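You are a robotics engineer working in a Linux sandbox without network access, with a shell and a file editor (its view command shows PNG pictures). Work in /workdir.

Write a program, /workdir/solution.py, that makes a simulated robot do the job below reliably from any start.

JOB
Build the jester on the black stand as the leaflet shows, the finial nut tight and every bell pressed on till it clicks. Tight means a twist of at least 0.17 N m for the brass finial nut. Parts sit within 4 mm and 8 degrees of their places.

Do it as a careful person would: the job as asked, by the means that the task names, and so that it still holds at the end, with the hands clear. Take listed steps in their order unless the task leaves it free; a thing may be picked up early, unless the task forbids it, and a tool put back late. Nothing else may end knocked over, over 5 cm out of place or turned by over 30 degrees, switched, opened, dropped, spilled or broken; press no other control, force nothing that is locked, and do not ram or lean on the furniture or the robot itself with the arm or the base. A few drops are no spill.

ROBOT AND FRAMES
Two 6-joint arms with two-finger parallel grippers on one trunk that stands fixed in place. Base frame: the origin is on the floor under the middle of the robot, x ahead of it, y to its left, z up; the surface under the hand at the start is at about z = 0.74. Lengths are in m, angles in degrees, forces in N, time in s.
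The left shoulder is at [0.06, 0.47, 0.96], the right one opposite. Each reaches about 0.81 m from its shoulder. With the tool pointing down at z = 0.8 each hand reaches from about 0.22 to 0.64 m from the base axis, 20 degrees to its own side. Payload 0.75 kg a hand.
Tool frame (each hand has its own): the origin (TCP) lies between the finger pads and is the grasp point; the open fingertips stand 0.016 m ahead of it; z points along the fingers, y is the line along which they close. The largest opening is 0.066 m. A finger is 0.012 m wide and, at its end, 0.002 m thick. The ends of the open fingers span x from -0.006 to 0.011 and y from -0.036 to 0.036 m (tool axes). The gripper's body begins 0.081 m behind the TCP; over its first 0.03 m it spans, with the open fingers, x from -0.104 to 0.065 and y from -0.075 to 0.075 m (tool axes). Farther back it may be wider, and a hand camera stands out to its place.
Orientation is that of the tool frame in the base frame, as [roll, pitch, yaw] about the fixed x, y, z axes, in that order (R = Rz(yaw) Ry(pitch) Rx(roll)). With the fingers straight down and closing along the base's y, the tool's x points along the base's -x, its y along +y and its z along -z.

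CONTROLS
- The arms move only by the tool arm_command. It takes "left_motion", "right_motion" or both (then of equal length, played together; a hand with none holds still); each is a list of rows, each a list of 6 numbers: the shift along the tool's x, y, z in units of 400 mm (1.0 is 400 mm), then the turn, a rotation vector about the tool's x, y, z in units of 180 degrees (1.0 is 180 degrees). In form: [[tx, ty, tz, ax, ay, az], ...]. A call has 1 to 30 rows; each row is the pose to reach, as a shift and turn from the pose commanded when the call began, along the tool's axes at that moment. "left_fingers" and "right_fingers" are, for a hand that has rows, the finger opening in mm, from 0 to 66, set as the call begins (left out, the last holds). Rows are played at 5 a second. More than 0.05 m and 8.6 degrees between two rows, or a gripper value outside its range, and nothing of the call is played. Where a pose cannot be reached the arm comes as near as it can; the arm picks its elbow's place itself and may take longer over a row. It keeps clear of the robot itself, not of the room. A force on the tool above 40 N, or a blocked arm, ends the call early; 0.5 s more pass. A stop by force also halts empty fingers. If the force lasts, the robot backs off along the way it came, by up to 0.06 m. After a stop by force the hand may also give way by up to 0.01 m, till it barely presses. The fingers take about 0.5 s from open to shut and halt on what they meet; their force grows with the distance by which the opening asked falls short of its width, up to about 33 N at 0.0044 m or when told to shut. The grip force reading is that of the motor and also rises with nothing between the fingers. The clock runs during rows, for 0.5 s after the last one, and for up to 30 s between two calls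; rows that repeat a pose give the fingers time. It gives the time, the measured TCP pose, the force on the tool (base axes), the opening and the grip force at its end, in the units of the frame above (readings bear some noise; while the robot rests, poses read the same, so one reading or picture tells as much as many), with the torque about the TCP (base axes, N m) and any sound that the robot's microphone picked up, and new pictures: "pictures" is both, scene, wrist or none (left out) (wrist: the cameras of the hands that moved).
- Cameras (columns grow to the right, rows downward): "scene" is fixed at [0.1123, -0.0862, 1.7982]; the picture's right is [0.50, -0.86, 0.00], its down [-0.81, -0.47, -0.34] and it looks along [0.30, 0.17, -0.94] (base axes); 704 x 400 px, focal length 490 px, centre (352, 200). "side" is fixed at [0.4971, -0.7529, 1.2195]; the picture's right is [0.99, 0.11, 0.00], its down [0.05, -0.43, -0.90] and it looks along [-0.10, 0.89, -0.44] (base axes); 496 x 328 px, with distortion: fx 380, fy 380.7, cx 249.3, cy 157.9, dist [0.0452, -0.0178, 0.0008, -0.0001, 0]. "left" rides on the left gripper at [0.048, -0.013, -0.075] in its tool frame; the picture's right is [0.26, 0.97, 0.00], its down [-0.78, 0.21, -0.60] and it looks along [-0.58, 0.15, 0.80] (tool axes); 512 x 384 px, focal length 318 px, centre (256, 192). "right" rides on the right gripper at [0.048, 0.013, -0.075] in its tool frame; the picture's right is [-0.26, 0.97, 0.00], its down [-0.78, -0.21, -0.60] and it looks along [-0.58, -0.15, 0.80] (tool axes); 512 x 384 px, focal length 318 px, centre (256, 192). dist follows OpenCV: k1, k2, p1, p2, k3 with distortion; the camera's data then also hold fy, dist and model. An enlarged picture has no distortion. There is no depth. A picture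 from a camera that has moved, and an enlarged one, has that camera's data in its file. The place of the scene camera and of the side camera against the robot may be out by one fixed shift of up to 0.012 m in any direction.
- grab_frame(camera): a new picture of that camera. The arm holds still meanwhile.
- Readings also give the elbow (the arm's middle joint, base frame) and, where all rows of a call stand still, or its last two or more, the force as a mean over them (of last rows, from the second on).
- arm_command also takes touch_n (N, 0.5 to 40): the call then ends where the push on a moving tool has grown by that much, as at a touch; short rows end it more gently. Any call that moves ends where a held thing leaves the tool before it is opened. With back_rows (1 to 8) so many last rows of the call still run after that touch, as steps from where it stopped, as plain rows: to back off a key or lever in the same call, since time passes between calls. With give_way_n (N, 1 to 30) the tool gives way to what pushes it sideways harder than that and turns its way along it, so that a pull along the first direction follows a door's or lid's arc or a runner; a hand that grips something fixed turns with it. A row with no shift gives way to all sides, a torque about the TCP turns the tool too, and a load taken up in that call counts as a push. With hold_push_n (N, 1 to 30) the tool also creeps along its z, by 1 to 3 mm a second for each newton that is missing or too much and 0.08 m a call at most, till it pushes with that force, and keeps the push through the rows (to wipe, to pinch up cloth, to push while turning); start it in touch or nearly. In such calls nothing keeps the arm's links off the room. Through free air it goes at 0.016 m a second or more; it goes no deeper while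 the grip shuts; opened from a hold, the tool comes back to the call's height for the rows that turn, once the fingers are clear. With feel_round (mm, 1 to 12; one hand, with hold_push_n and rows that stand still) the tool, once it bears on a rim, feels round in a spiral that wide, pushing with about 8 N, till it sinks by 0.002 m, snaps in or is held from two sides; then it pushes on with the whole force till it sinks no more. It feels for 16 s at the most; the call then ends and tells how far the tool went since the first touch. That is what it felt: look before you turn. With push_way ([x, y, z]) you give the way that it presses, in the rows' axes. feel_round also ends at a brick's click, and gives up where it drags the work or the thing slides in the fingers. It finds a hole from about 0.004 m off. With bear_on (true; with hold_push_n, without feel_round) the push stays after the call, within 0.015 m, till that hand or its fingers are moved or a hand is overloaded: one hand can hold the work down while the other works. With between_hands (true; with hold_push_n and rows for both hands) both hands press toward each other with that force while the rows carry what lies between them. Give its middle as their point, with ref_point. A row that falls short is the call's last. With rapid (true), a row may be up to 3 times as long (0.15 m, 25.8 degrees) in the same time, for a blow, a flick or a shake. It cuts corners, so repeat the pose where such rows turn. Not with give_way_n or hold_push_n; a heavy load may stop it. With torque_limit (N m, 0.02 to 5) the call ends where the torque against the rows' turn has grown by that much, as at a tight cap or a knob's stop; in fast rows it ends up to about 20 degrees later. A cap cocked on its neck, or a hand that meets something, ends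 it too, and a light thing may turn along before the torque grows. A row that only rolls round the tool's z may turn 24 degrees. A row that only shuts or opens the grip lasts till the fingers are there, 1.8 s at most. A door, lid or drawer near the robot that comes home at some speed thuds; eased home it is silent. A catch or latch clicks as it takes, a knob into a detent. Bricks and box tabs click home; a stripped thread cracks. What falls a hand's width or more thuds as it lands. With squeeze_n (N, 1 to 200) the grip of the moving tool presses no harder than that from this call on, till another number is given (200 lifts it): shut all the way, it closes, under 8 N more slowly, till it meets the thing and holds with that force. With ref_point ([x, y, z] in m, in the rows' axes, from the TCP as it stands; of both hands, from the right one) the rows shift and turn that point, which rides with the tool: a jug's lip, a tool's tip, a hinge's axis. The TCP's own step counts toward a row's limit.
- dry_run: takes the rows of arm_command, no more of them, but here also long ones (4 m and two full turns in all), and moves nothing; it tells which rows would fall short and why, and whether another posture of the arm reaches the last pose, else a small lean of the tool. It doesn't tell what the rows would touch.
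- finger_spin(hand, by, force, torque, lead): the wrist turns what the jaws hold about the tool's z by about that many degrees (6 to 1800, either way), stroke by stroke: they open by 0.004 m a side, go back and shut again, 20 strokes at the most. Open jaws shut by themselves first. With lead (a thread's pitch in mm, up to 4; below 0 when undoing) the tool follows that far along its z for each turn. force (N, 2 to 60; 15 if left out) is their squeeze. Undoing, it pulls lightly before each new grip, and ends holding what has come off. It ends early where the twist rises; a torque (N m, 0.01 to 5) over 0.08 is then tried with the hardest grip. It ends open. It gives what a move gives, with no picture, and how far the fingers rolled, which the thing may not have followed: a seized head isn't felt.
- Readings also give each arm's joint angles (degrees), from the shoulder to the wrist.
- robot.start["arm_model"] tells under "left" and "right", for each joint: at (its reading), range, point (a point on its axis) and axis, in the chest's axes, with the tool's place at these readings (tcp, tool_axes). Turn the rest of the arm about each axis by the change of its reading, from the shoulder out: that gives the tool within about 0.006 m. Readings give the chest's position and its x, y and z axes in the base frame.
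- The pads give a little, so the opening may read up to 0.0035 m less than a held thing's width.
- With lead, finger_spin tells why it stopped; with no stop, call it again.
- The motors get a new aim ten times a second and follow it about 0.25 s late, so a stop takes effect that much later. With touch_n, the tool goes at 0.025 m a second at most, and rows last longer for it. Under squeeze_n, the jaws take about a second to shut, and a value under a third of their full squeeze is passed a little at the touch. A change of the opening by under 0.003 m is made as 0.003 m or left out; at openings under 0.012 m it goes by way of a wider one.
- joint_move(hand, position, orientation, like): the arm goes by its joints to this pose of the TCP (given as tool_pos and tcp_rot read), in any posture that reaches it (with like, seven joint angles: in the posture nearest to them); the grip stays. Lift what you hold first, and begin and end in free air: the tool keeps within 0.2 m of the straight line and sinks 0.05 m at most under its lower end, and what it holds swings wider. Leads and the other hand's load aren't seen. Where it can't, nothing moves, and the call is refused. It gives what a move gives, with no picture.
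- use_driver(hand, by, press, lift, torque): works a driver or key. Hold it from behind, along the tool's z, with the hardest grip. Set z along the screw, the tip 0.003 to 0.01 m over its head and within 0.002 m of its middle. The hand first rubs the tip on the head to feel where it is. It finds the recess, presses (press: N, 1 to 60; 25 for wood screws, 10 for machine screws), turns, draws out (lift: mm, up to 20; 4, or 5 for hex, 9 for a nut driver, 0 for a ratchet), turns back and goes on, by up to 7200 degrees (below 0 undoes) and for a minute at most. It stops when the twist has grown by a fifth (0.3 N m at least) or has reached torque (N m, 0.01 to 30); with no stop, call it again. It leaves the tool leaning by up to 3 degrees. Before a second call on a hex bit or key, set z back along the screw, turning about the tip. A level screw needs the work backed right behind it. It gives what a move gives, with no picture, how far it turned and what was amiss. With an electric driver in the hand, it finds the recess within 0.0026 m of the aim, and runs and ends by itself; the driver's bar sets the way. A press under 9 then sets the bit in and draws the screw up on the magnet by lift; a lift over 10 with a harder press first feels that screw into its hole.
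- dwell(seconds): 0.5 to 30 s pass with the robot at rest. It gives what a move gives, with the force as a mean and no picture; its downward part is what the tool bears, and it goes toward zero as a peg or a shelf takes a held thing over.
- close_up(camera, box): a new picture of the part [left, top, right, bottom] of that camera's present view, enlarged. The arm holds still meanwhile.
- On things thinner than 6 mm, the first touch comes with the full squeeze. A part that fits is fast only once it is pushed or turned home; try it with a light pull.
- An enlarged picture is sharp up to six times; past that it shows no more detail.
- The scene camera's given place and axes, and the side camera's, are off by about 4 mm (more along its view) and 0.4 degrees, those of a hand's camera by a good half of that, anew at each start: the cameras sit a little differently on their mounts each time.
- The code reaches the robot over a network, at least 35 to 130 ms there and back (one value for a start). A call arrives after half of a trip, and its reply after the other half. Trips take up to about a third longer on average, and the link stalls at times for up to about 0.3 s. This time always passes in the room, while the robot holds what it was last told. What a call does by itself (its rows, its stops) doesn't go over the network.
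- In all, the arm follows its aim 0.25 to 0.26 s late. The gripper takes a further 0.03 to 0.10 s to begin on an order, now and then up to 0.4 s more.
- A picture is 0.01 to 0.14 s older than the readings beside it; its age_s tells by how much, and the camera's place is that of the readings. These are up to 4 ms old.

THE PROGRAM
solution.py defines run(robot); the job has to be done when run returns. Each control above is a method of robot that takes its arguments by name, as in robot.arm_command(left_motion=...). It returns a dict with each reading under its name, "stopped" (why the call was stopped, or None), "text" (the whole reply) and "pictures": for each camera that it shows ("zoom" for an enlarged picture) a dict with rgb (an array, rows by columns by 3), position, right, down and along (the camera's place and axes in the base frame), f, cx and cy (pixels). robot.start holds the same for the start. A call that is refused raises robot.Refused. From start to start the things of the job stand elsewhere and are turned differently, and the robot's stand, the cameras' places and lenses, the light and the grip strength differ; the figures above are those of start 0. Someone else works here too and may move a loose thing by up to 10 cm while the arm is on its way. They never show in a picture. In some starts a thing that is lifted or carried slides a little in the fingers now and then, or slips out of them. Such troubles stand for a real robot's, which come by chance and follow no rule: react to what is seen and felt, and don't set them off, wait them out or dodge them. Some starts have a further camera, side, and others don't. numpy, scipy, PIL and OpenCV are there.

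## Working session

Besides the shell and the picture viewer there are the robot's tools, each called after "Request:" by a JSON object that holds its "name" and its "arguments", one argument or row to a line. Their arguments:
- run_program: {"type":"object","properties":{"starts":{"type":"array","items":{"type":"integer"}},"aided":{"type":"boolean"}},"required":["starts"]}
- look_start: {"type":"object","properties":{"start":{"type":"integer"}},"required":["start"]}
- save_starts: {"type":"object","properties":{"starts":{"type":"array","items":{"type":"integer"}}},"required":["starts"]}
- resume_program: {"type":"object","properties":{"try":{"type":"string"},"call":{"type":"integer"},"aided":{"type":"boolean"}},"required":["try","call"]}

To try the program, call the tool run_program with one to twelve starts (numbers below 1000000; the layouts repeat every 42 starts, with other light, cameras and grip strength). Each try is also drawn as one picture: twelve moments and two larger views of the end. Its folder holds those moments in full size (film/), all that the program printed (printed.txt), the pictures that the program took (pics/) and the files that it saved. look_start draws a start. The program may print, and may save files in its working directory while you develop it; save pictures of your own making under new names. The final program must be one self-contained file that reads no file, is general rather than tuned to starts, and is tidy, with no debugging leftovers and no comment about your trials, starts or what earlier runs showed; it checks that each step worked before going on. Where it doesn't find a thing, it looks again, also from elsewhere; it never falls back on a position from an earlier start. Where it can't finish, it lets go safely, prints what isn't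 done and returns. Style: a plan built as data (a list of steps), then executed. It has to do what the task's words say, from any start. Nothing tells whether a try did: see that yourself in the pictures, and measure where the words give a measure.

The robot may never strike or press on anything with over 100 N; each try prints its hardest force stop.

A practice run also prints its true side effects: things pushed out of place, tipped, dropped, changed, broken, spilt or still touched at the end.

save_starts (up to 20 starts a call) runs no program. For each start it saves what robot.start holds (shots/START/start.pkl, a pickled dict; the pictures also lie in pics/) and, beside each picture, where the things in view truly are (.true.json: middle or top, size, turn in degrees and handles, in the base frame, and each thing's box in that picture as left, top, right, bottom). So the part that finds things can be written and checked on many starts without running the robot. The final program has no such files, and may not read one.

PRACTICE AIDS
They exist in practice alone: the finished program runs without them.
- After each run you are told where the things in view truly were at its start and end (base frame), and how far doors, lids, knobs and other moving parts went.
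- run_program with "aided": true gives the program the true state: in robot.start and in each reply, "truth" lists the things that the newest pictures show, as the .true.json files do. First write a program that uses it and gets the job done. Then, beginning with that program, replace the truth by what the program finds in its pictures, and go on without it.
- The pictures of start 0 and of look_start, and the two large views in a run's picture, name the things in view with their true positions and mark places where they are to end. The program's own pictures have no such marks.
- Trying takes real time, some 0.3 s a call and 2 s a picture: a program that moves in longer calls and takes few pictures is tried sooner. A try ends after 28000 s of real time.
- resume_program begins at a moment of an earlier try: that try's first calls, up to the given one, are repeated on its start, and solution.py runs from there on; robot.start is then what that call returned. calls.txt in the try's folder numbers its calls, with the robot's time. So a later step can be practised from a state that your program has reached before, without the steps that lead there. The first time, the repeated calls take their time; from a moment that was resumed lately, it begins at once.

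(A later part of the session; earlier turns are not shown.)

```bash
cd /workdir && ls && wc -l src/*.py && ls runs | tail -20 && ls runs/039_start17 | head -20
```

```text
ar.sh
b.sh
e1.py
e2.py
e3.py
e39.py
e39b.py
e39c.py
e4.py
e5.py
ed.py
exp
f.sh
last.sh
lg.sh
lib.py
m0.py
m0.txt
m1.py
m1.txt
m2.py
m2.txt
m3.py
m3.txt
m4.py
m4.txt
m5.py
m5.txt
m6.py
m6.txt
m7.py
m7.txt
m8.py
m8.txt
mk.sh
mock.py
mont.py
o1.txt
o2.txt
old
p1.py
p2.py
p3.py
p4.py
p5.py
p6.py
p7.py
pics
plot.py
q1.py
q10.py
q11.py
q12.py
q13.py
q14.py
q15.py
q2.py
q3.py
q4.py
q5.py
q6.py
q7.py
q8.py
q9.py
r1.py
r2.py
r3.py
r4.py
runs
s1.py
s2.py
s3.py
s4.py
s5.py
s6.py
shots
solution.py
src
src_033
src_037
src_038
start0
sum.sh
t1.py
v
xs.py
xs.sh
   124 src/a_geometry.py
   313 src/b_shapes.py
   118 src/c_chain.py
   196 src/d_picture.py
   156 src/e_fit.py
   174 src/f_arm.py
   238 src/g_bench.py
   172 src/h_search.py
   159 src/i_handling.py
   102 src/j_survey.py
   207 src/k_hands.py
   348 src/l_fitting.py
   122 src/m_nut.py
   174 src/n_plan.py
  2603 total
038_start17
038_start18
038_start19
038_start3
038_start43
038_start44
038_start7
038_start9
039_start17
039_start2
039_start43
039_start44
039_start45
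039_start46
039_start47
039_start49
039_start50
039_start52
039_start53
039_start54
arms.txt
calls.txt
ck_0063.pkl
ck_0063.pkl.t
ck_0136.pkl
ck_0136.pkl.t
ck_0146s.pkl
ck_0222.pkl
ck_0222.pkl.t
ck_0284.pkl
ck_0284.pkl.t
ck_0401.pkl
ck_0401.pkl.t
ck_0463.pkl
ck_0463.pkl.t
ck_0533.pkl
ck_0533.pkl.t
ck_0601.pkl
ck_0601.pkl.t
ck_0668.pkl
```

```bash
cd /workdir && cat src/l_fitting.py
```

```text
# ---------------------------------------------------------------- measuring what is built

def follow_host(bench, host, pictures):
    """Notes where whole pictures show a built thing; tells whether they do."""
    tilt = 0 if host.kind is STAND else 2
    freedom = free([2.5 * MM, 2.5 * MM, tilt * MM], [tilt, tilt, 2 * tilt], about=host.middle - origin(host.pose))
    seen = bench.refit(host, freedom, pictures)
    if seen.share > 0.45 * host.kind.clarity:
        bench.follow(host, seen.pose)
    return seen.share > 0.45 * host.kind.clarity


def likeliest_pose(search, stand, built):
    """The pose of the stand, near the supposed one, at which the paints of what is built get most votes."""
    points, paints = [], []
    for thing in built:
        shape = thing.kind.shape
        shown = (shape.paints == thing.kind.paint) & (shape.normals[:, 2] > -0.3)
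        points.extend(carry(inverse(stand.pose) @ thing.pose, thinned(shape.skin[shown[shape.skin_faces]], 9 * MM)))
        paints += [thing.kind.paint] * (len(points) - len(paints))
    weights = np.where(np.equal(paints, DARK), 0.3, 1)

    def best_of(poses):
        marks = sum(np.maximum(votes, 0) @ weights for _, votes in search.poll(paints, carry(poses, points)))
        return -marks.max(), poses[marks.argmax()]

    pose = stand.pose
    for steps in (np.arange(-130, 131, 10) * MM, np.arange(-14, 15, 2) * MM):
        poses = shift(lattice(steps, steps, [0])) @ pose
        pose = cheapest(best_of(poses @ spin) for spin in turn(Z, np.arange(-45, 45, 5) * DEG))[1]
    return pose


def find_stand(bench, arm):
    """Looks from afar for the stand with all that is on it."""
    stand = bench.those(STAND)[0]
    before, built = stand.pose, [thing for thing in bench.things if thing.host or thing is stand]
    base = next((thing for thing in built if thing.kind is RUFF), stand)
    pictures = bench.views(arm, base, 30, radius=0.22)[0]
    search = Search(bench, pictures, [thing for thing in bench.things if thing not in built])
    bench.move(stand, likeliest_pose(search, stand, built))
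    for _ in range(2):
        seen = bench.refit(base, free([3 * MM, 3 * MM, 0], [0, 0, 4 * (base is not stand)]), pictures)
        bench.move(stand, seen.pose @ inverse(base.pose) @ stand.pose)
    if seen.share < 0.5 * base.kind.clarity:
        bench.move(stand, before)
    follow_face(bench, arm)


def follow_face(bench, arm):
    """Settles by the head's white half, if that is on, which of its four ways the stand is turned."""
    for head in [head for head in bench.those(HEAD) if head.host]:
        lights, whites = [], []
        for picture in bench.views(arm, head, 45, radius=0.07)[0]:
            uv = picture.pixels(4)
            faces = np.array([nearest_faces(picture, [(HEAD.shape, pose)], uv) for pose in head.pose @ spins(4)])
            seen = faces[0, 0] < nearest_faces(picture, bench.bodies(head) + picture.hands, uv)[0]
            lights.extend(sample(picture.rgb, uv).min(1)[seen])
            whites.extend(faces[:, 1, seen].T == WHITE)
        bench.move(head.host, head.host.pose @ spins(4)[np.argmax((lights - np.mean(lights)) @ whites)])


def sight_host(bench, arm, host, mouth):
    """Measures where a built thing is, above all round its point that is to take the next one."""
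    kind = host.kind
    for _ in range(2):
        point = carry(host.pose, mouth)
        whole, close = bench.views(arm, host, 42, point, 0.03 if kind is STAND else 0.022)
        if not follow_host(bench, host, whole):
            find_stand(bench, arm)
        if norm(carry(host.pose, mouth) - point) < 8 * MM:
            break
    seen = bench.refit(host, free([1.2 * MM, 1.2 * MM, 0.7 * MM], [0, 0, 2]), close)
    if kind in (STAND, CROWN):
        starts = host.pose @ turn(Z, np.arange(-40, 41, 10) * DEG)
        seen = seen.or_else(bench.refit(host, free([1.5 * MM, 1.5 * MM, 0.7 * MM], [0, 0, 5]), close, starts), 1.05)
    if seen.share < 0.4 * kind.clarity:
        raise Setback('the %s is not where it was' % kind.name)
    bench.follow(host, seen.pose)


def is_seated(bench, arm, thing, host, seat):
    """Looks whether a thing is on its seat; notes its pose if it is near."""
    thing.pose = host.pose @ seat
    whole, close = bench.views(arm, thing, 45)
    follow_host(bench, host, whole)
    thing.pose = seat = host.pose @ seat
    seen = bench.refit(thing, free([1.5 * MM, 1.5 * MM, 3 * MM], 3, about=thing.middle - origin(seat)), close)
    off = gap(seat, seen.pose) * np.r_[[1] * 5, thing.kind.symmetry != ROUND]
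    thing.pose = seen.pose
    return seen.share > 0.45 * thing.kind.clarity and norm(off[:3]) < 3.5 * MM and norm(off[3:]) < 10 * DEG


# ---------------------------------------------------------------- fitting things on

HOVER = 0.012
WRIGGLES = np.array([4 * Z, -4 * Z, 3 * X, 3 * Y, -3 * X, -3 * Y, 8 * Z, -8 * Z]) * DEG


def align(bench, picture, thing, least):
    """Shifts a picture's camera so that it shows a thing where that is known to be; tells whether it shows it."""
    picture.slack, picture.doubt = EXACT, 3 * MM
    seen = bench.refit(thing, free([2 * MM, 2 * MM, 0], 0, picture.pose), [picture], shape=SLIT_BELLS.get(thing.kind))
    picture.pose = shift(origin(thing.pose - seen.pose)) @ picture.pose
    return seen.share > least * thing.kind.clarity and seen.length > 0.015


class Guide:
    """Moves a held thing along the vertical through its seat; heights count from there."""

    def __init__(self, bench, arm, place, host):
        self.bench, self.arm, self.thing, self.place, self.host = bench, arm, arm.held, place, host
        self.offset, self.twist = np.zeros(3), np.zeros(3)
        self.turn, self.first_grip, self.vantages = None, None, []
        arm.heard = ''

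    @property
    def seat(self):
        return self.host.pose @ self.turn

    @property
    def point(self):
        return carry(self.arm.grip, self.place.tip)

    @property
    def miss(self):
        return carry(self.arm.pose, self.point) - carry(self.seat, self.place.tip)

    @property
    def height(self):
        return self.miss[2]

    @property
    def is_astray(self):
        """Whether the thing has slid off beside a small seat."""
        return self.host.kind is not STAND and norm(self.miss[:2]) > 10 * MM

    @property
    def is_deep(self):
        """Whether the thing is so far on that it may be let go."""
        return self.arm.clicked or self.height < min(self.place.entry - 8 * MM, 0.03) and not self.is_astray

    @property
    def slip(self):
        """How far the thing has tipped in the fingers since it was lined up."""
        return norm(self.arm.grip[:3, 2] - self.first_grip[:3, 2])

    @property
    def creep(self):
        """How far the thing has slid in the fingers since then."""
        return carry(self.arm.grip - self.first_grip, self.thing.kind.shape.middle)

    def tool(self, height):
        tip = nudged(self.seat @ shift(self.place.tip), np.r_[self.offset + height * Z, self.twist])
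        spin = rotvec_of(inverse(self.arm.grip) @ self.first_grip)[2] * (self.thing.kind.symmetry == ROUND)
        return tip @ shift(-self.place.tip) @ inverse(self.arm.grip @ turn(Z, spin))

    def line_up(self):
        """Brings the thing over its seat, and for a small seat the other hand's camera beside it."""
        bench, arm, place, host = self.bench, self.arm, self.place, self.host
        cost, seat = Holds(bench, arm, self.thing, present_grasp(arm), host.pose @ place.turns, place.rise).best(0)
        if cost == np.inf or self.thing.kind in BELLS and arm.grip[2, 2] > -0.5:
            raise Setback('the %s cannot be seated as it is held' % self.thing.kind.name)
        self.turn, self.first_grip = inverse(host.pose) @ seat, arm.grip
        bench.make_way_for(arm)
        bench.travel(arm, arm.chain.joints(self.tool(place.rise)))
        arm.settle(self.tool(place.entry + HOVER), -Z, self.point, 0.8 * MM)
        self.choose_vantages()
        self.take_bearings()

    def choose_vantages(self):
        """Finds postures from which the other hand's camera sees a small seat from new sides."""
        other, mouth = self.bench.other(self.arm), carry(self.host.pose, self.place.mouth)
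        self.vantages, camera = [], self.arm.pose @ self.arm.chain.lens
        with contextlib.suppress(Setback):
            for aside in (90, 65)[:(self.host.kind is not STAND) + (self.thing.kind in HORNS)]:
                ways = swing(tool_axes(azimuth(mouth - origin(camera)) + np.array([-aside, aside]) * DEG, 59 * DEG), Z)
                self.vantages.append(self.bench.vantage(other, [self.host, self.thing], ways, mouth + 8 * MM * Z, 0.018))
                camera = other.chain.predict(self.vantages[-1])[0]

    def side_views(self):
        """The other hand's pictures of the seat that show the thing too."""
        other, pictures = self.bench.other(self.arm), []
        for posture in sorted(self.vantages, key=lambda q: norm(q - other.goal)):
            with contextlib.suppress(NoWay):
                if norm(posture - other.goal) > DEG:
                    self.bench.view(other, posture)
                pictures.append(self.bench.shoot(other, carry(self.host.pose, self.place.mouth) + HOVER * Z, 0.03))
        return [picture for picture in pictures if align(self.bench, picture, self.thing, 0.3)]

    def take_bearings(self):
        """Sees how the thing sits in the fingers, and just where its seat is from there."""
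        bench, arm, host = self.bench, self.arm, self.host
        mouth, held = carry(host.pose, self.place.mouth), check_grip(bench, arm)
        pictures = [bench.shoot(arm) if host.kind is STAND else bench.shoot(arm, mouth, 0.022)]
        pictures[0].slack = EXACT
        sides = self.side_views()
        if sides:
            for side in sides:
                side.slack = MM
            fit_grip(bench, arm, [held] + sides)
            pictures += [side for side in sides if align(bench, side, self.thing, 0.4)]
        seen = bench.refit(host, free([1.2 * MM, 1.2 * MM, 0.9 * MM], [0, 0, 1]), pictures)
        if self.thing.kind in BELLS:
            starts = shift([-8 * MM * Z, -4 * MM * Z, 0 * Z, 4 * MM * Z, self.miss]) @ host.pose
            freedom = free([MM, MM, 2 * MM], 2, about=mouth - origin(host.pose))
            seen = seen.or_else(bench.refit(host, freedom, pictures, starts), 1.5)
        if host.kind is CROWN:
            starts = host.pose @ turn(Z, np.arange(-16, 17, 8) * DEG)
            seen = seen.or_else(bench.refit(host, free([3 * MM, 3 * MM, MM], [0, 0, 4]), pictures, starts), 1.1)
        if seen.share > 0.5 * host.kind.clarity and host.kind is not STAND:
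            bench.follow(host, seen.pose)
        elif seen.share < 0.25 * host.kind.clarity and seen.length > 0.05 * seen.share:
            raise Setback('the %s has moved' % host.kind.name)

    def press(self, force):
        self.arm.exert(self.arm.q, self.point, np.outer([-force] * 3, Z))

    def wriggle(self):
        """Turns the caught thing this way and that under a push; stays at a turn that lets it sink, if one does."""
        arm, height, twist = self.arm, self.height, self.twist
        self.offset = self.miss * [1, 1, 0]
        for self.twist in np.r_[twist + WRIGGLES, [twist]]:
            arm.play(arm.led(arm.line(self.tool(height)), arm.load(self.point, -8 * Z)))
            if self.height < height - 2 * MM:
                return True
        return False

    def urge(self, goal, forces):
        for force in forces:
            self.press(force)
            if self.height < goal + 1.4 * MM or self.arm.clicked or self.is_astray:
                return True
        return False

    def sink(self, height, stride):
        """Goes down stride by stride, pressing and wriggling where the thing hangs back; False if it is held up."""
        goal = self.height
        while goal > height and not self.is_astray:
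            goal = max(height, min(goal, self.height) - stride)
            self.arm.glide(self.tool(goal), max(2 * MM, stride / 5))
            if self.height > goal + 2.5 * MM and not self.urge(goal, (5, 8) if self.thing.kind in HORNS else (6, 11)):
                caught = self.height < self.place.entry - 4 * MM
                if caught and self.wriggle():
                    goal = self.height
                elif not (self.is_deep and self.urge(goal, (18, 25))):
                    return False
        return not self.is_astray

    def lift(self):
        self.arm.ease()
        self.arm.slide((self.place.entry + HOVER - self.height) * Z, 3 * MM)
        self.arm.take_aim()
        self.twist = np.zeros(3)
        self.take_bearings()
        if self.slip > 8 * DEG:
            self.line_up()

    def enter(self):
        """Gets the thing started: where it lands on the rim, it is lifted and tried at the next likeliest place."""
        entry, places = self.place.entry, lattice(*[np.arange(-4, 4.1, 0.25) * MM] * 2, [0])
        belief = np.exp(-dot(places, places) / (2 * (1.3 * MM) ** 2))
        for _ in range(9):
            self.offset = places[belief.argmax()]
            self.arm.settle(self.tool(entry + 4 * MM), -Z, self.point)
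            if self.sink(max(0, entry - 22 * MM), 10 * MM if entry < 8 * MM else 7 * MM) or self.is_deep:
                return
            for tried in (self.offset, self.miss):
                belief *= 1 - 0.65 * np.exp(-(norm((places - tried)[:, :2], axis=1) / (1.1 * MM)) ** 4)
            self.lift()
        raise Setback('the %s does not go on' % self.thing.kind.name)


def slide_home(guide):
    guide.enter()
    if not guide.sink(0, 15 * MM) and not guide.is_deep:
        raise Setback('the %s jams' % guide.thing.kind.name)
    for force in (6, 12):
        guide.press(force)


def press_bell(guide, hardest):
    """Presses ever harder, toward the host's own seat and tipping along with it, till the bell clicks or slips."""
    arm, start = guide.arm, guide.arm.pose
    pinch = carry(start, PINCH)
    lever = pinch - origin(guide.host.pose)
    inward = -unit(lever * [1, 1, 0])
    for force, rocking in [(force, 0) for force in range(7, hardest + 1, 3)] + [(hardest - 2, 4)]:
        moved = carry(arm.pose, PINCH) - pinch
        way = 0.5 * unit(lever)[2] * ramp(moved @ inward, 3 * MM, 0.5 * MM) * inward - Z
        tool = frame(np.cross(lever, moved) / dot(lever, lever), pinch + moved * Z) @ shift(-pinch) @ start
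        sideways = np.r_[ring_of(rocking, 8 if rocking else 1), np.zeros((2, 2))] @ [X, Y]
        arm.exert(arm.chain.joints(tool), PINCH, force * way + sideways)
        if not arm.clicked and force > 7:
            check_grip(guide.bench, arm)
        if arm.clicked or guide.slip > 16 * DEG or abs(guide.creep[0]) > 2.3 * MM:
            return


def regrip(guide):
    """Gets the fingers back round the middle of a bell that rests on its pin."""
    arm = guide.arm
    arm.held, arm.grip = None, guide.first_grip
    arm.fingers(arm.width + 7 * MM)
    arm.glide(guide.tool(MM), 2 * MM)
    arm.fingers(0, 7)
    arm.held = guide.thing


def is_fast(guide):
    """Tries by a light pull whether a bell is home although no click was heard."""
    rest = guide.host.pose
    guide.arm.glide(guide.tool(8 * MM), 2 * MM)
    guide.take_bearings()
    if guide.height > 2.5 * MM or norm(guide.miss[:2]) > 2.5 * MM:
        return False
    guide.bench.follow(guide.host, rest)
    guide.arm.glide(guide.tool(0), 2 * MM)
    guide.press(7)
    return True


def press_home(guide, attempt):
    """Presses a bell up to three times, as long as the cameras show it square on its pin; tells whether it is on."""
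    for hardest in (19, 22, 25):
        guide.take_bearings()
        centred = norm(guide.miss[:2]) < (1.3 + 0.4 * attempt) * MM and guide.slip < 10 * DEG
        if not centred or guide.height > guide.place.entry + (1 + attempt) * MM:
            break
        caught = guide.height < 3 * MM
        if caught and norm(guide.creep) > 2 * MM:
            regrip(guide)
        press_bell(guide, hardest)
        if guide.arm.clicked or not caught or guide.slip > 10 * DEG:
            break
        guide.arm.glide(guide.tool(MM), 2 * MM)
    return guide.arm.clicked or is_fast(guide)


def click_on(guide):
    for attempt in range(5):
        guide.enter()
        if guide.arm.clicked or press_home(guide, attempt):
            return
        guide.lift()
    raise Setback('the %s does not click' % guide.thing.kind.name)
```

```bash
cd /workdir && cat src/f_arm.py src/g_bench.py
```

```text
# ---------------------------------------------------------------- driving an arm

STIFFNESS = np.array([160, 250, 230, 75, 75, 10])
LEARNING = np.array([0.45, 0.6, 0.6, 0.4, 0.4, 0.3])
LARGEST_BIAS = np.array([0.2, 1.2, 1, 0.45, 0.45, 0.45]) * DEG


class Arm:
    """Moves one arm along joint paths, making up for the friction in its joints."""

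    def __init__(self, robot, side):
        self.robot, self.side = robot, side
        start = robot.start
        mount = inverse(self.read_pose(start)) @ stated_pose(start['pictures'][side])
        self.chain = Chain(start['arm_model'][side], np.round(start['chest position'], 3), mount)
        self.held = self.grip = None
        self.heard = ''
        self.note(start)
        self.aim = self.q
        self.lag = np.zeros(6)
        self.bias = np.zeros((2, 6))
        self.forward = np.ones(6, int)
        self.gain = np.ones(3)
        self.sightings = []

    def read_pose(self, reply):
        angles = Rotation.from_euler('xyz', reply[self.side + '_tcp_rot'], degrees=True)
        return frame(angles.as_rotvec(), reply[self.side + '_tool_pos'])

    def note(self, reply):
        self.reply = reply
        self.q = self.chain.read_joints(self.read_pose(reply))
        self.width = reply[self.side + '_gripper_width']
        self.force = np.array(reply.get(self.side + '_mean force', reply[self.side + '_force']))
        self.wrench = np.r_[self.force, reply[self.side + '_torque']]
        self.heard += str(reply.get('heard', ''))
        if self.held:
            self.held.pose = self.pose @ self.grip

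    @property
    def pose(self):
        return self.chain.tool(self.q)

    @property
    def clicked(self):
        return 'snap' in self.heard or 'click' in self.heard

    def take_aim(self):
        """Commands the aim outright: rows only add to the commanded pose, which a row that falls short changes."""
        pose = self.chain.tool(self.aim, true=False)
        with contextlib.suppress(self.robot.Refused):
            self.note(self.robot.joint_move(
                hand=self.side, position=origin(pose).tolist(), like=self.reply[self.side + '_joint angles'],
                orientation=Rotation.from_matrix(pose[:3, :3]).as_euler('xyz', degrees=True).tolist()))

    def play(self, aims, opening=None, **options):
        """Sends joint aims as rows."""
        aims = self.paced([self.aim] + list(aims), 0.045, 8 * DEG)
        if opening is not None:
            options[self.side + '_fingers'] = float(np.clip(opening / MM, 0, 66))
        for first in range(0, len(aims), 30):
            batch = aims[first:first + 30]
            moves = inverse(self.chain.tool(self.aim, true=False)) @ self.chain.tool(batch, true=False)
            options[self.side + '_motion'] = np.hstack([origin(moves) / 0.4, rotvec_of(moves) / np.pi]).tolist()
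            self.note(self.robot.arm_command(**options))
            self.aim = batch[-1]
            if self.reply['stopped']:
                self.aim, self.lag = self.q, np.zeros(6)
                raise Setback('the %s arm was stopped: %s' % (self.side, self.reply['stopped']))

    def paced(self, path, length, angle):
        """The path after its first point, in steps no longer than given."""
        steps = []
        for a, b in zip(path, path[1:]):
            poses = self.chain.tool(np.linspace(a, b, 9))
            pieces = 8 * gap(poses[:-1], poses[1:])
            count = max(norm(pieces[:, :3], axis=1).max() / length, norm(pieces[:, 3:], axis=1).max() / angle,
                        abs(b - a).max() / angle)
            steps.extend(np.linspace(a, b, int(count) + 2)[1:])
        return np.array(steps)

    def dead_band(self, q):
        """How far the aim leads each joint when it turns backward, and when it turns forward."""
        frames = self.chain.frames(q)
        load = norm(((origin(frames[3]) + origin(frames[6])) / 2 - self.chain.shoulder)[:2])
        return np.array([[-0.16, -0.9 - 3.1 * load, -0.75, -0.2, -0.18, -0.2],
                         [0.16, -0.17, -0.05, 0.2, 0.18, 0.2]]) * DEG + self.bias

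    @property
    def goal(self):
        """The joint angles last asked for."""
        return self.aim - self.lag

    def load(self, point, forces):
        """How far the aim has to lead the joints for a point of the tool to exert these forces."""
        return forces @ self.chain.jacobian(self.q, point)[:3] / STIFFNESS

    def led(self, path, load=0.):
        """Aims that make the joints follow the path in spite of their friction, and not creep where they rest."""
        aims, last, rested = [], self.goal, 0
        for q in path:
            rested, band = np.where(abs(q - last) > 1e-5, 0, rested + 1), self.dead_band(q) + load
            self.forward = np.where(rested, self.forward, q > last)
            self.lag = np.select([rested == 0, rested > 3], [band[self.forward, range(6)], band.mean(0)], self.lag)
            aims.append(q + self.lag)
            last = q
        return aims

    def follow(self, path, pace=0.04, **options):
        """Goes through the joint angles of the path, slowing down at each."""
        steps, last = [], self.goal
        for q in path:
            leg = np.r_[[last], self.paced([last, q], pace, 7 * DEG)]
            steps += list(leg[1:-1]) + [q + share * (leg[-2] - q) for share in (0.4, 0.1, 0)]
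            last = q
        return self.play(self.led(steps + [last] * 2), **options)

    def line(self, end, count=4):
        """Joint angles along the straight way from the pose last asked for, as far as the joints allow."""
        start = self.chain.tool(self.goal)
        path = self.chain.joints(nudged(start, np.linspace(0, 1, count + 1)[1:, None] * gap(start, end)))
        return np.clip(path, JOINT_LIMITS[0] - 4 * DEG, JOINT_LIMITS[1] + 4 * DEG)

    def glide(self, end, pace=0.005, **options):
        path = self.line(end, int(norm(origin(end - self.chain.tool(self.goal))) / pace) + 2)
        easing = [path[-1] + share * (path[-2] - path[-1]) for share in (0.4, 0.1, 0)]
        return self.play(self.led(list(path[:-1]) + easing), **options)

    def slide(self, by, pace=0.005, **options):
        return self.glide(shift(by) @ self.chain.tool(self.goal), pace, **options)

    def fingers(self, opening, rows=4, **options):
        """Stays where it is, pushing on nothing, and sets the fingers."""
        self.lag = self.dead_band(self.q).mean(0)
        self.play([self.q + self.lag] * rows, opening, **options)

    def ease(self):
        self.fingers(None, 2)

    def exert(self, q, point, forces):
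        """Aims so far beyond a posture that a point of the tool, if held there, exerts these forces in turn."""
        lags = self.dead_band(q)[self.forward, range(6)] + self.load(point, forces)
        self.lag = lags[-1]
        self.play(q + lags)

    def learn(self, q):
        """Corrects the dead band by how far the free arm has stopped from a posture."""
        self.bias[self.forward, range(6)] += np.clip(LEARNING * (q - self.q), -0.3 * DEG, 0.3 * DEG)
        self.bias = np.clip(self.bias, -LARGEST_BIAS, LARGEST_BIAS)

    def settle(self, pose, way, point=FINGERTIP, within=0.4 * MM, tries=5):
        """Closes in on a pose, each joint turning as it will further along the way, till a point is in line."""
        q, onward = self.chain.joints(shift([0 * way, 8 * MM * way]) @ pose)
        if leeway(q) < -4 * DEG:
            raise Setback('the %s arm does not reach there' % self.side)
        least = np.array([0.3, 0.3, 0.4, 0.7, 0.7, 0.8]) * DEG
        run_up = np.where(onward < q - 1e-6, -1, 1) * np.maximum(abs(onward - q), least)
        for _ in range(tries):
            start = list(self.paced([self.goal, q - 1.3 * run_up], 0.008, 4 * DEG))
            self.play(self.led(start + [q - run_up * share for share in (1.3, 1, 0.6, 0.3, 0.12, 0.03, 0, 0)]))
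            self.learn(q)
            miss = carry(self.pose, point) - carry(pose, point)
            if norm(np.cross(miss, way)) < within and abs(miss @ way) < 3 * within:
                break
        return miss

    def bodies(self, q=None, width=None):
        """The shapes of the fingers, the palm and the forearm, each with its pose."""
        frames = self.chain.frames(self.q if q is None else q)
        half = (self.width if width is None else width) / 2
        return ([(FINGERS[side], frames[6] @ shift(side * half * Y)) for side in FINGERS]
                + [(PALM, frames[6]), (FOREARM, frames[3] @ shift(-self.chain.fore * X))])


# ---------------------------------------------------------------- the bench: what is where, and free ways

LEVELS = (0.83, 0.88, 0.94, 1, 1.06, 1.14)


class Room:
    """What one arm has to keep clear of."""

    def __init__(self, bench, arm, bodies=None, tight=False):
        self.bench, self.arm, self.margins = bench, arm, (0, 0, 0 if tight else 8 * MM, 18 * MM)
        bodies = bodies or bench.bodies(arm.held) + bench.other(arm).bodies()
        skins = np.concatenate([carry(pose, shape.skin) for shape, pose in bodies])
        self.tree = cKDTree(skins, balanced_tree=False, compact_nodes=False)

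    def room_for(self, points):
        """The least distance of some points from anything; the floor, being well known, may come nearer."""
        distances = self.tree.query(points, eps=0.15, distance_upper_bound=0.045)[0]
        heights = points[..., 2] - self.bench.floor(points) + MM
        return np.minimum(distances, heights + np.clip(heights, 0, 3 * MM)).min(-1)

    def clearance(self, q, width, laden=False):
        """The least distance between the arm and anything else, for each of a stack of postures."""
        rooms = [self.room_for(carry(pose, shape.skin)) - margin
                 for (shape, pose), margin in zip(self.arm.bodies(q, width), self.margins)]
        if laden and self.arm.held:
            load = thinned(self.arm.held.kind.shape.skin, 5 * MM)
            rooms.append(self.room_for(carry(self.arm.chain.tool(q) @ self.arm.grip, load)))
        return np.minimum(np.min(rooms, 0), 0.03)

    def route(self, goal):
        """A joint path to the goal that keeps well clear, except near its ends."""
        arm, chain, start, width = self.arm, self.arm.chain, self.arm.goal, self.arm.width
        ends = np.array([start, goal])
        end_rooms = self.clearance(ends, width, True) - 1.5 * MM

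        def moved(q, level=0., drawn_in=0., step=0 * Z):
            pose = chain.tool(q, true=False) @ shift(step)
            inward = unit((chain.shoulder - origin(pose)) * [1, 1, 0])
            lifted = shift(max(level - pose[2, 3], 0) * Z + drawn_in * inward) @ pose
            return np.clip(chain.read_joints(lifted), *JOINT_LIMITS)

        @functools.lru_cache(None)
        def is_free(a, b, margin):
            steps = arm.paced(np.array([a, b]), 0.015, 5 * DEG)
            for some in (steps[::-5], steps):
                travelled = abs((some[:, None] - ends) * [0.5, 0.5, 0.35, 0.15, 0.2, 0.03]).max(-1)
                if (self.clearance(some, width, True) < np.minimum(margin, (end_rooms + 0.25 * travelled).min(1))).any():
                    return False
            return True

        def exits(q):
            steps = [-0.1 * Z, *np.c_[ring_of(0.05, 8), [-0.1] * 8], *np.c_[ring_of(0.07, 8), [-0.02] * 8]]
            ways = [[q, moved(q, step=step)] for step in steps]
            return [way for way in ways if is_free(*map(tuple, way), 0.008)][:4] + [[q]]

        def outer_legs():
            yield [start], [goal]
            yield from itertools.product(exits(start), exits(goal))

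        for leaving, arriving in outer_legs():
            for margin, drawn_in, level in itertools.product((0.022, 0.008), (0, 0.08, 0.2), LEVELS):
                up, first, last, down = (moved(leaving[-1], level), moved(leaving[-1], level, drawn_in),
                                         moved(arriving[-1], level, drawn_in), moved(arriving[-1], level))
                for middle in ([], [first], [last], [first, last], [up, first, last, down]):
                    path = leaving + middle + arriving[::-1]
                    if all(is_free(tuple(a), tuple(b), margin) for a, b in zip(path, path[1:])):
                        return path[1:]
        raise NoWay('the %s arm has no free way' % arm.side)


class Bench:
    """The robot, and all that is known of the things before it."""

    def __init__(self, robot):
        self.robot = robot
        self.arms = [Arm(robot, side) for side in ('left', 'right')]
        self.mat = np.eye(4)
        self.things, self.phantoms = [], []
        self.setbacks, self.dice = 0, np.random.default_rng(0)

    def whims(self, count):
        """Random costs that grow with the setbacks of the present job, so that a new try is made in a new way."""
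        return 1.2 * self.setbacks * self.dice.random(count)

    def other(self, arm):
        return self.arms[arm is self.arms[0]]

    def nearest_arm(self, point):
        return min(self.arms, key=lambda arm: norm(point - arm.chain.shoulder))

    def those(self, kind):
        return [thing for thing in self.things if thing.kind is kind]

    def misses(self, kind):
        return len(self.those(kind)) < STOCK.count(kind)

    def is_taken(self, point, *without):
        return any(norm(thing.middle - point) < 9 * MM for thing in self.things if thing not in without)

    def forget(self, thing):
        self.things.remove(thing)
        self.phantoms.append(thing)

    def move(self, thing, pose):
        """Notes a thing's new pose; what is fitted on it goes along."""
        for other in self.things:
            if other.host is thing:
                self.move(other, pose @ inverse(thing.pose) @ other.pose)
        thing.pose = pose

    def follow(self, thing, pose):
        """Notes a built thing's new pose; if it is on the post, the stand has gone along."""
        if thing.host and thing.host.kind is STAND:
            self.move(thing.host, shift(origin(pose - thing.pose) * [1, 1, 0]) @ thing.host.pose)
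        self.move(thing, pose)

    def bodies(self, *without):
        return [thing.body for thing in self.things if thing not in without]

    def on_mat(self, points, margin=0.):
        return (abs(carry(inverse(self.mat), points)[..., :2]) < MAT_HALF - margin).all(-1)

    def floor(self, points):
        """The height of the arms' feet, of the robot's own bench, of the mat or of the table."""
        x, y = points[..., 0], abs(points[..., 1]) - self.arms[0].chain.shoulder[1]
        return np.select([(x < 0.16) & (abs(y) < 0.095), x < 0.185, self.on_mat(points, -2 * MM)],
                         [1., 0.835, MAT_Z], TABLE_Z)

    def travel(self, arm, goal, opening=None):
        arm.follow(Room(self, arm).route(goal), 0.03 if arm.held else 0.04)
        if opening and abs(opening - arm.width) > 3 * MM:
            arm.fingers(opening)
        arm.take_aim()

    def make_way_for(self, arm):
        if not self.other(arm).held:
            self.park(self.other(arm))

    def park(self, arm):
        posture = np.array([np.copysign(35, arm.chain.shoulder[1]), -20, 105, 0, 85, 0]) * DEG
        if abs(arm.goal - posture).max() > 5 * DEG:
            self.travel(arm, posture)

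    def shoot(self, arm, point=None, radius=None):
        """A picture from the hand's camera, enlarged to so much round a point if one is given."""
        chain = arm.chain
        if point is None:
            reply = self.robot.grab_frame(camera=arm.side)
        else:
            whole = Picture(self.robot.start['pictures'][arm.side], arm.pose @ chain.lens)
            half = np.clip(radius * whole.focal / norm(point - origin(whole.pose)) / whole.size[1], 1 / 12, 0.5)
            half = np.round(half * 128) / 128 * whole.size
            middle = np.clip(np.round(whole.project(point)), half, whole.size - half)
            box = np.r_[middle - half, middle + half].astype(int).tolist()
            reply = self.robot.close_up(camera=arm.side, box=box)
        data = reply['pictures'][arm.side if point is None else 'zoom']
        arm.heard += str(reply.get('heard', ''))
        arm.q = chain.read_joints(stated_pose(data) @ inverse(chain.mount))
        picture = Picture(data, arm.pose @ chain.lens, arm.gain)
        picture.hands = arm.bodies()[:2] + self.other(arm).bodies()
        return picture

    def sight_grid(self, arm):
        """Takes a whole picture and improves the arm's calibration by the grid in it."""
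        chain, picture = arm.chain, self.shoot(arm)
        slope = chain.predict(arm.q)[1]
        expected = slope @ chain.covariance @ slope.T + READING_NOISE
        seen = locate_on_grid(picture, self.mat, expected)
        if seen:
            off = gap(picture.pose, seen[0])
            if off @ np.linalg.solve(expected + seen[1], off) < 150:
                arm.sightings.append((arm.q, *seen))
                chain.calibrate(arm.sightings)
                picture.pose = arm.pose @ chain.lens
        return picture

    def overlook(self, arm, point, roll, height=0.33):
        """Brings the camera high over a point, as nearly as it can, the wrist rolled so far."""
        heading, tilt = lattice(range(-180, 180, 15), range(0, 41, 5)).T * DEG
        poses = tool_axes(heading + azimuth(point - arm.chain.shoulder), tilt, heading + roll)
        cameras = poses @ arm.chain.lens
        sights = swing(cameras, unit([0, -0.1, 1]))
        q = arm.chain.joints(shift(point + sights * height / sights[:, 2:] - origin(cameras)) @ poses)
        self.travel(arm, q[np.argmin(strain(q) + (np.arccos(-sights[:, 2]) / (20 * DEG)) ** 2)], FULLY_OPEN)

    def postures(self, arm, point, distance, ways):
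        """Postures from which the camera looks at a point, the best for looking along one of the ways first."""
        heading, tilt, roll = lattice(range(-180, 180, 20), range(0, 61, 10), range(-135, 181, 45)).T * DEG
        poses = tool_axes(heading + azimuth(point - arm.chain.shoulder), tilt, roll)
        sight = distance * unit([0, -0.33, 1])
        poses = shift(point - carry(poses @ arm.chain.lens, sight)) @ poses
        q = arm.chain.joints(poses)
        agreement = swing(poses @ arm.chain.lens, unit(sight)) @ np.reshape(ways, (-1, 3)).T
        astray = np.arccos(np.clip(agreement.max(1), -1, 1))
        costs = strain(q) + (astray / (18 * DEG)) ** 2 + 0.1 * norm(q - arm.goal, axis=1) + self.whims(len(q))
        order = np.argsort(costs)[:min(150, np.isfinite(costs).sum())]
        return q[order], costs[order]

    def vantage(self, arm, things, ways, point, radius):
        """A free posture from which the camera sees so much of some things round a point."""
        probes = np.concatenate([carry(thing.pose, thing.kind.shape.skin) for thing in things])
        probes = probes[norm(probes - point, axis=1) < radius]
        probes = probes[::len(probes) // 40 + 1]
        room, margin, options = Room(self, arm), 0.028 if self.other(arm).held else 0.012, []
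        screens = self.bodies(*things) + self.other(arm).bodies()
        for farther in (0, 0.05, 0.11):
            for q, cost in zip(*self.postures(arm, point, 0.14 + radius + farther, ways)):
                cost += 12 * farther
                if options and cost > min(option[0] for option in options):
                    break
                if room.clearance(q, FULLY_OPEN) > margin:
                    camera = Picture(self.robot.start['pictures'][arm.side], arm.chain.predict(q)[0])
                    depths = nearest_faces(camera, screens, camera.project(probes))[0]
                    options.append((cost + 15 * np.mean(depths < carry(inverse(camera.pose), probes)[:, 2] - 0.01), q))
        if not options:
            raise Setback('the %s camera cannot get a view of the %s' % (arm.side, things[0].kind.name))
        return cheapest(options)[1]

    def view(self, arm, posture):
        """Goes to a posture and takes a whole picture."""
        self.travel(arm, posture, FULLY_OPEN)
        return self.sight_grid(arm)

    def views(self, arm, thing, tilt=35, point=None, radius=None):
        """The whole and the close pictures of a thing from two sides."""
        point = thing.middle if point is None else point
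        radius = radius or thing.kind.shape.radius + 10 * MM
        self.make_way_for(arm)
        ways = swing(tool_axes(azimuth(point - arm.chain.shoulder) + np.array([-48, 48]) * DEG, tilt * DEG), Z)
        return tuple(zip(*[(self.view(arm, self.vantage(arm, [thing], way, point, radius)), self.shoot(arm, point, radius))
                           for way in ways]))

    def refit(self, thing, freedom, pictures, poses=None, shape=None):
        """The best fit of a thing, going out from its own pose or from each of some others."""
        return max((fit(shape or thing.kind.shape, pose, freedom, pictures, self.bodies(thing))
                    for pose in ([thing.pose] if poses is None else poses)), key=lambda f: f.merit)
```

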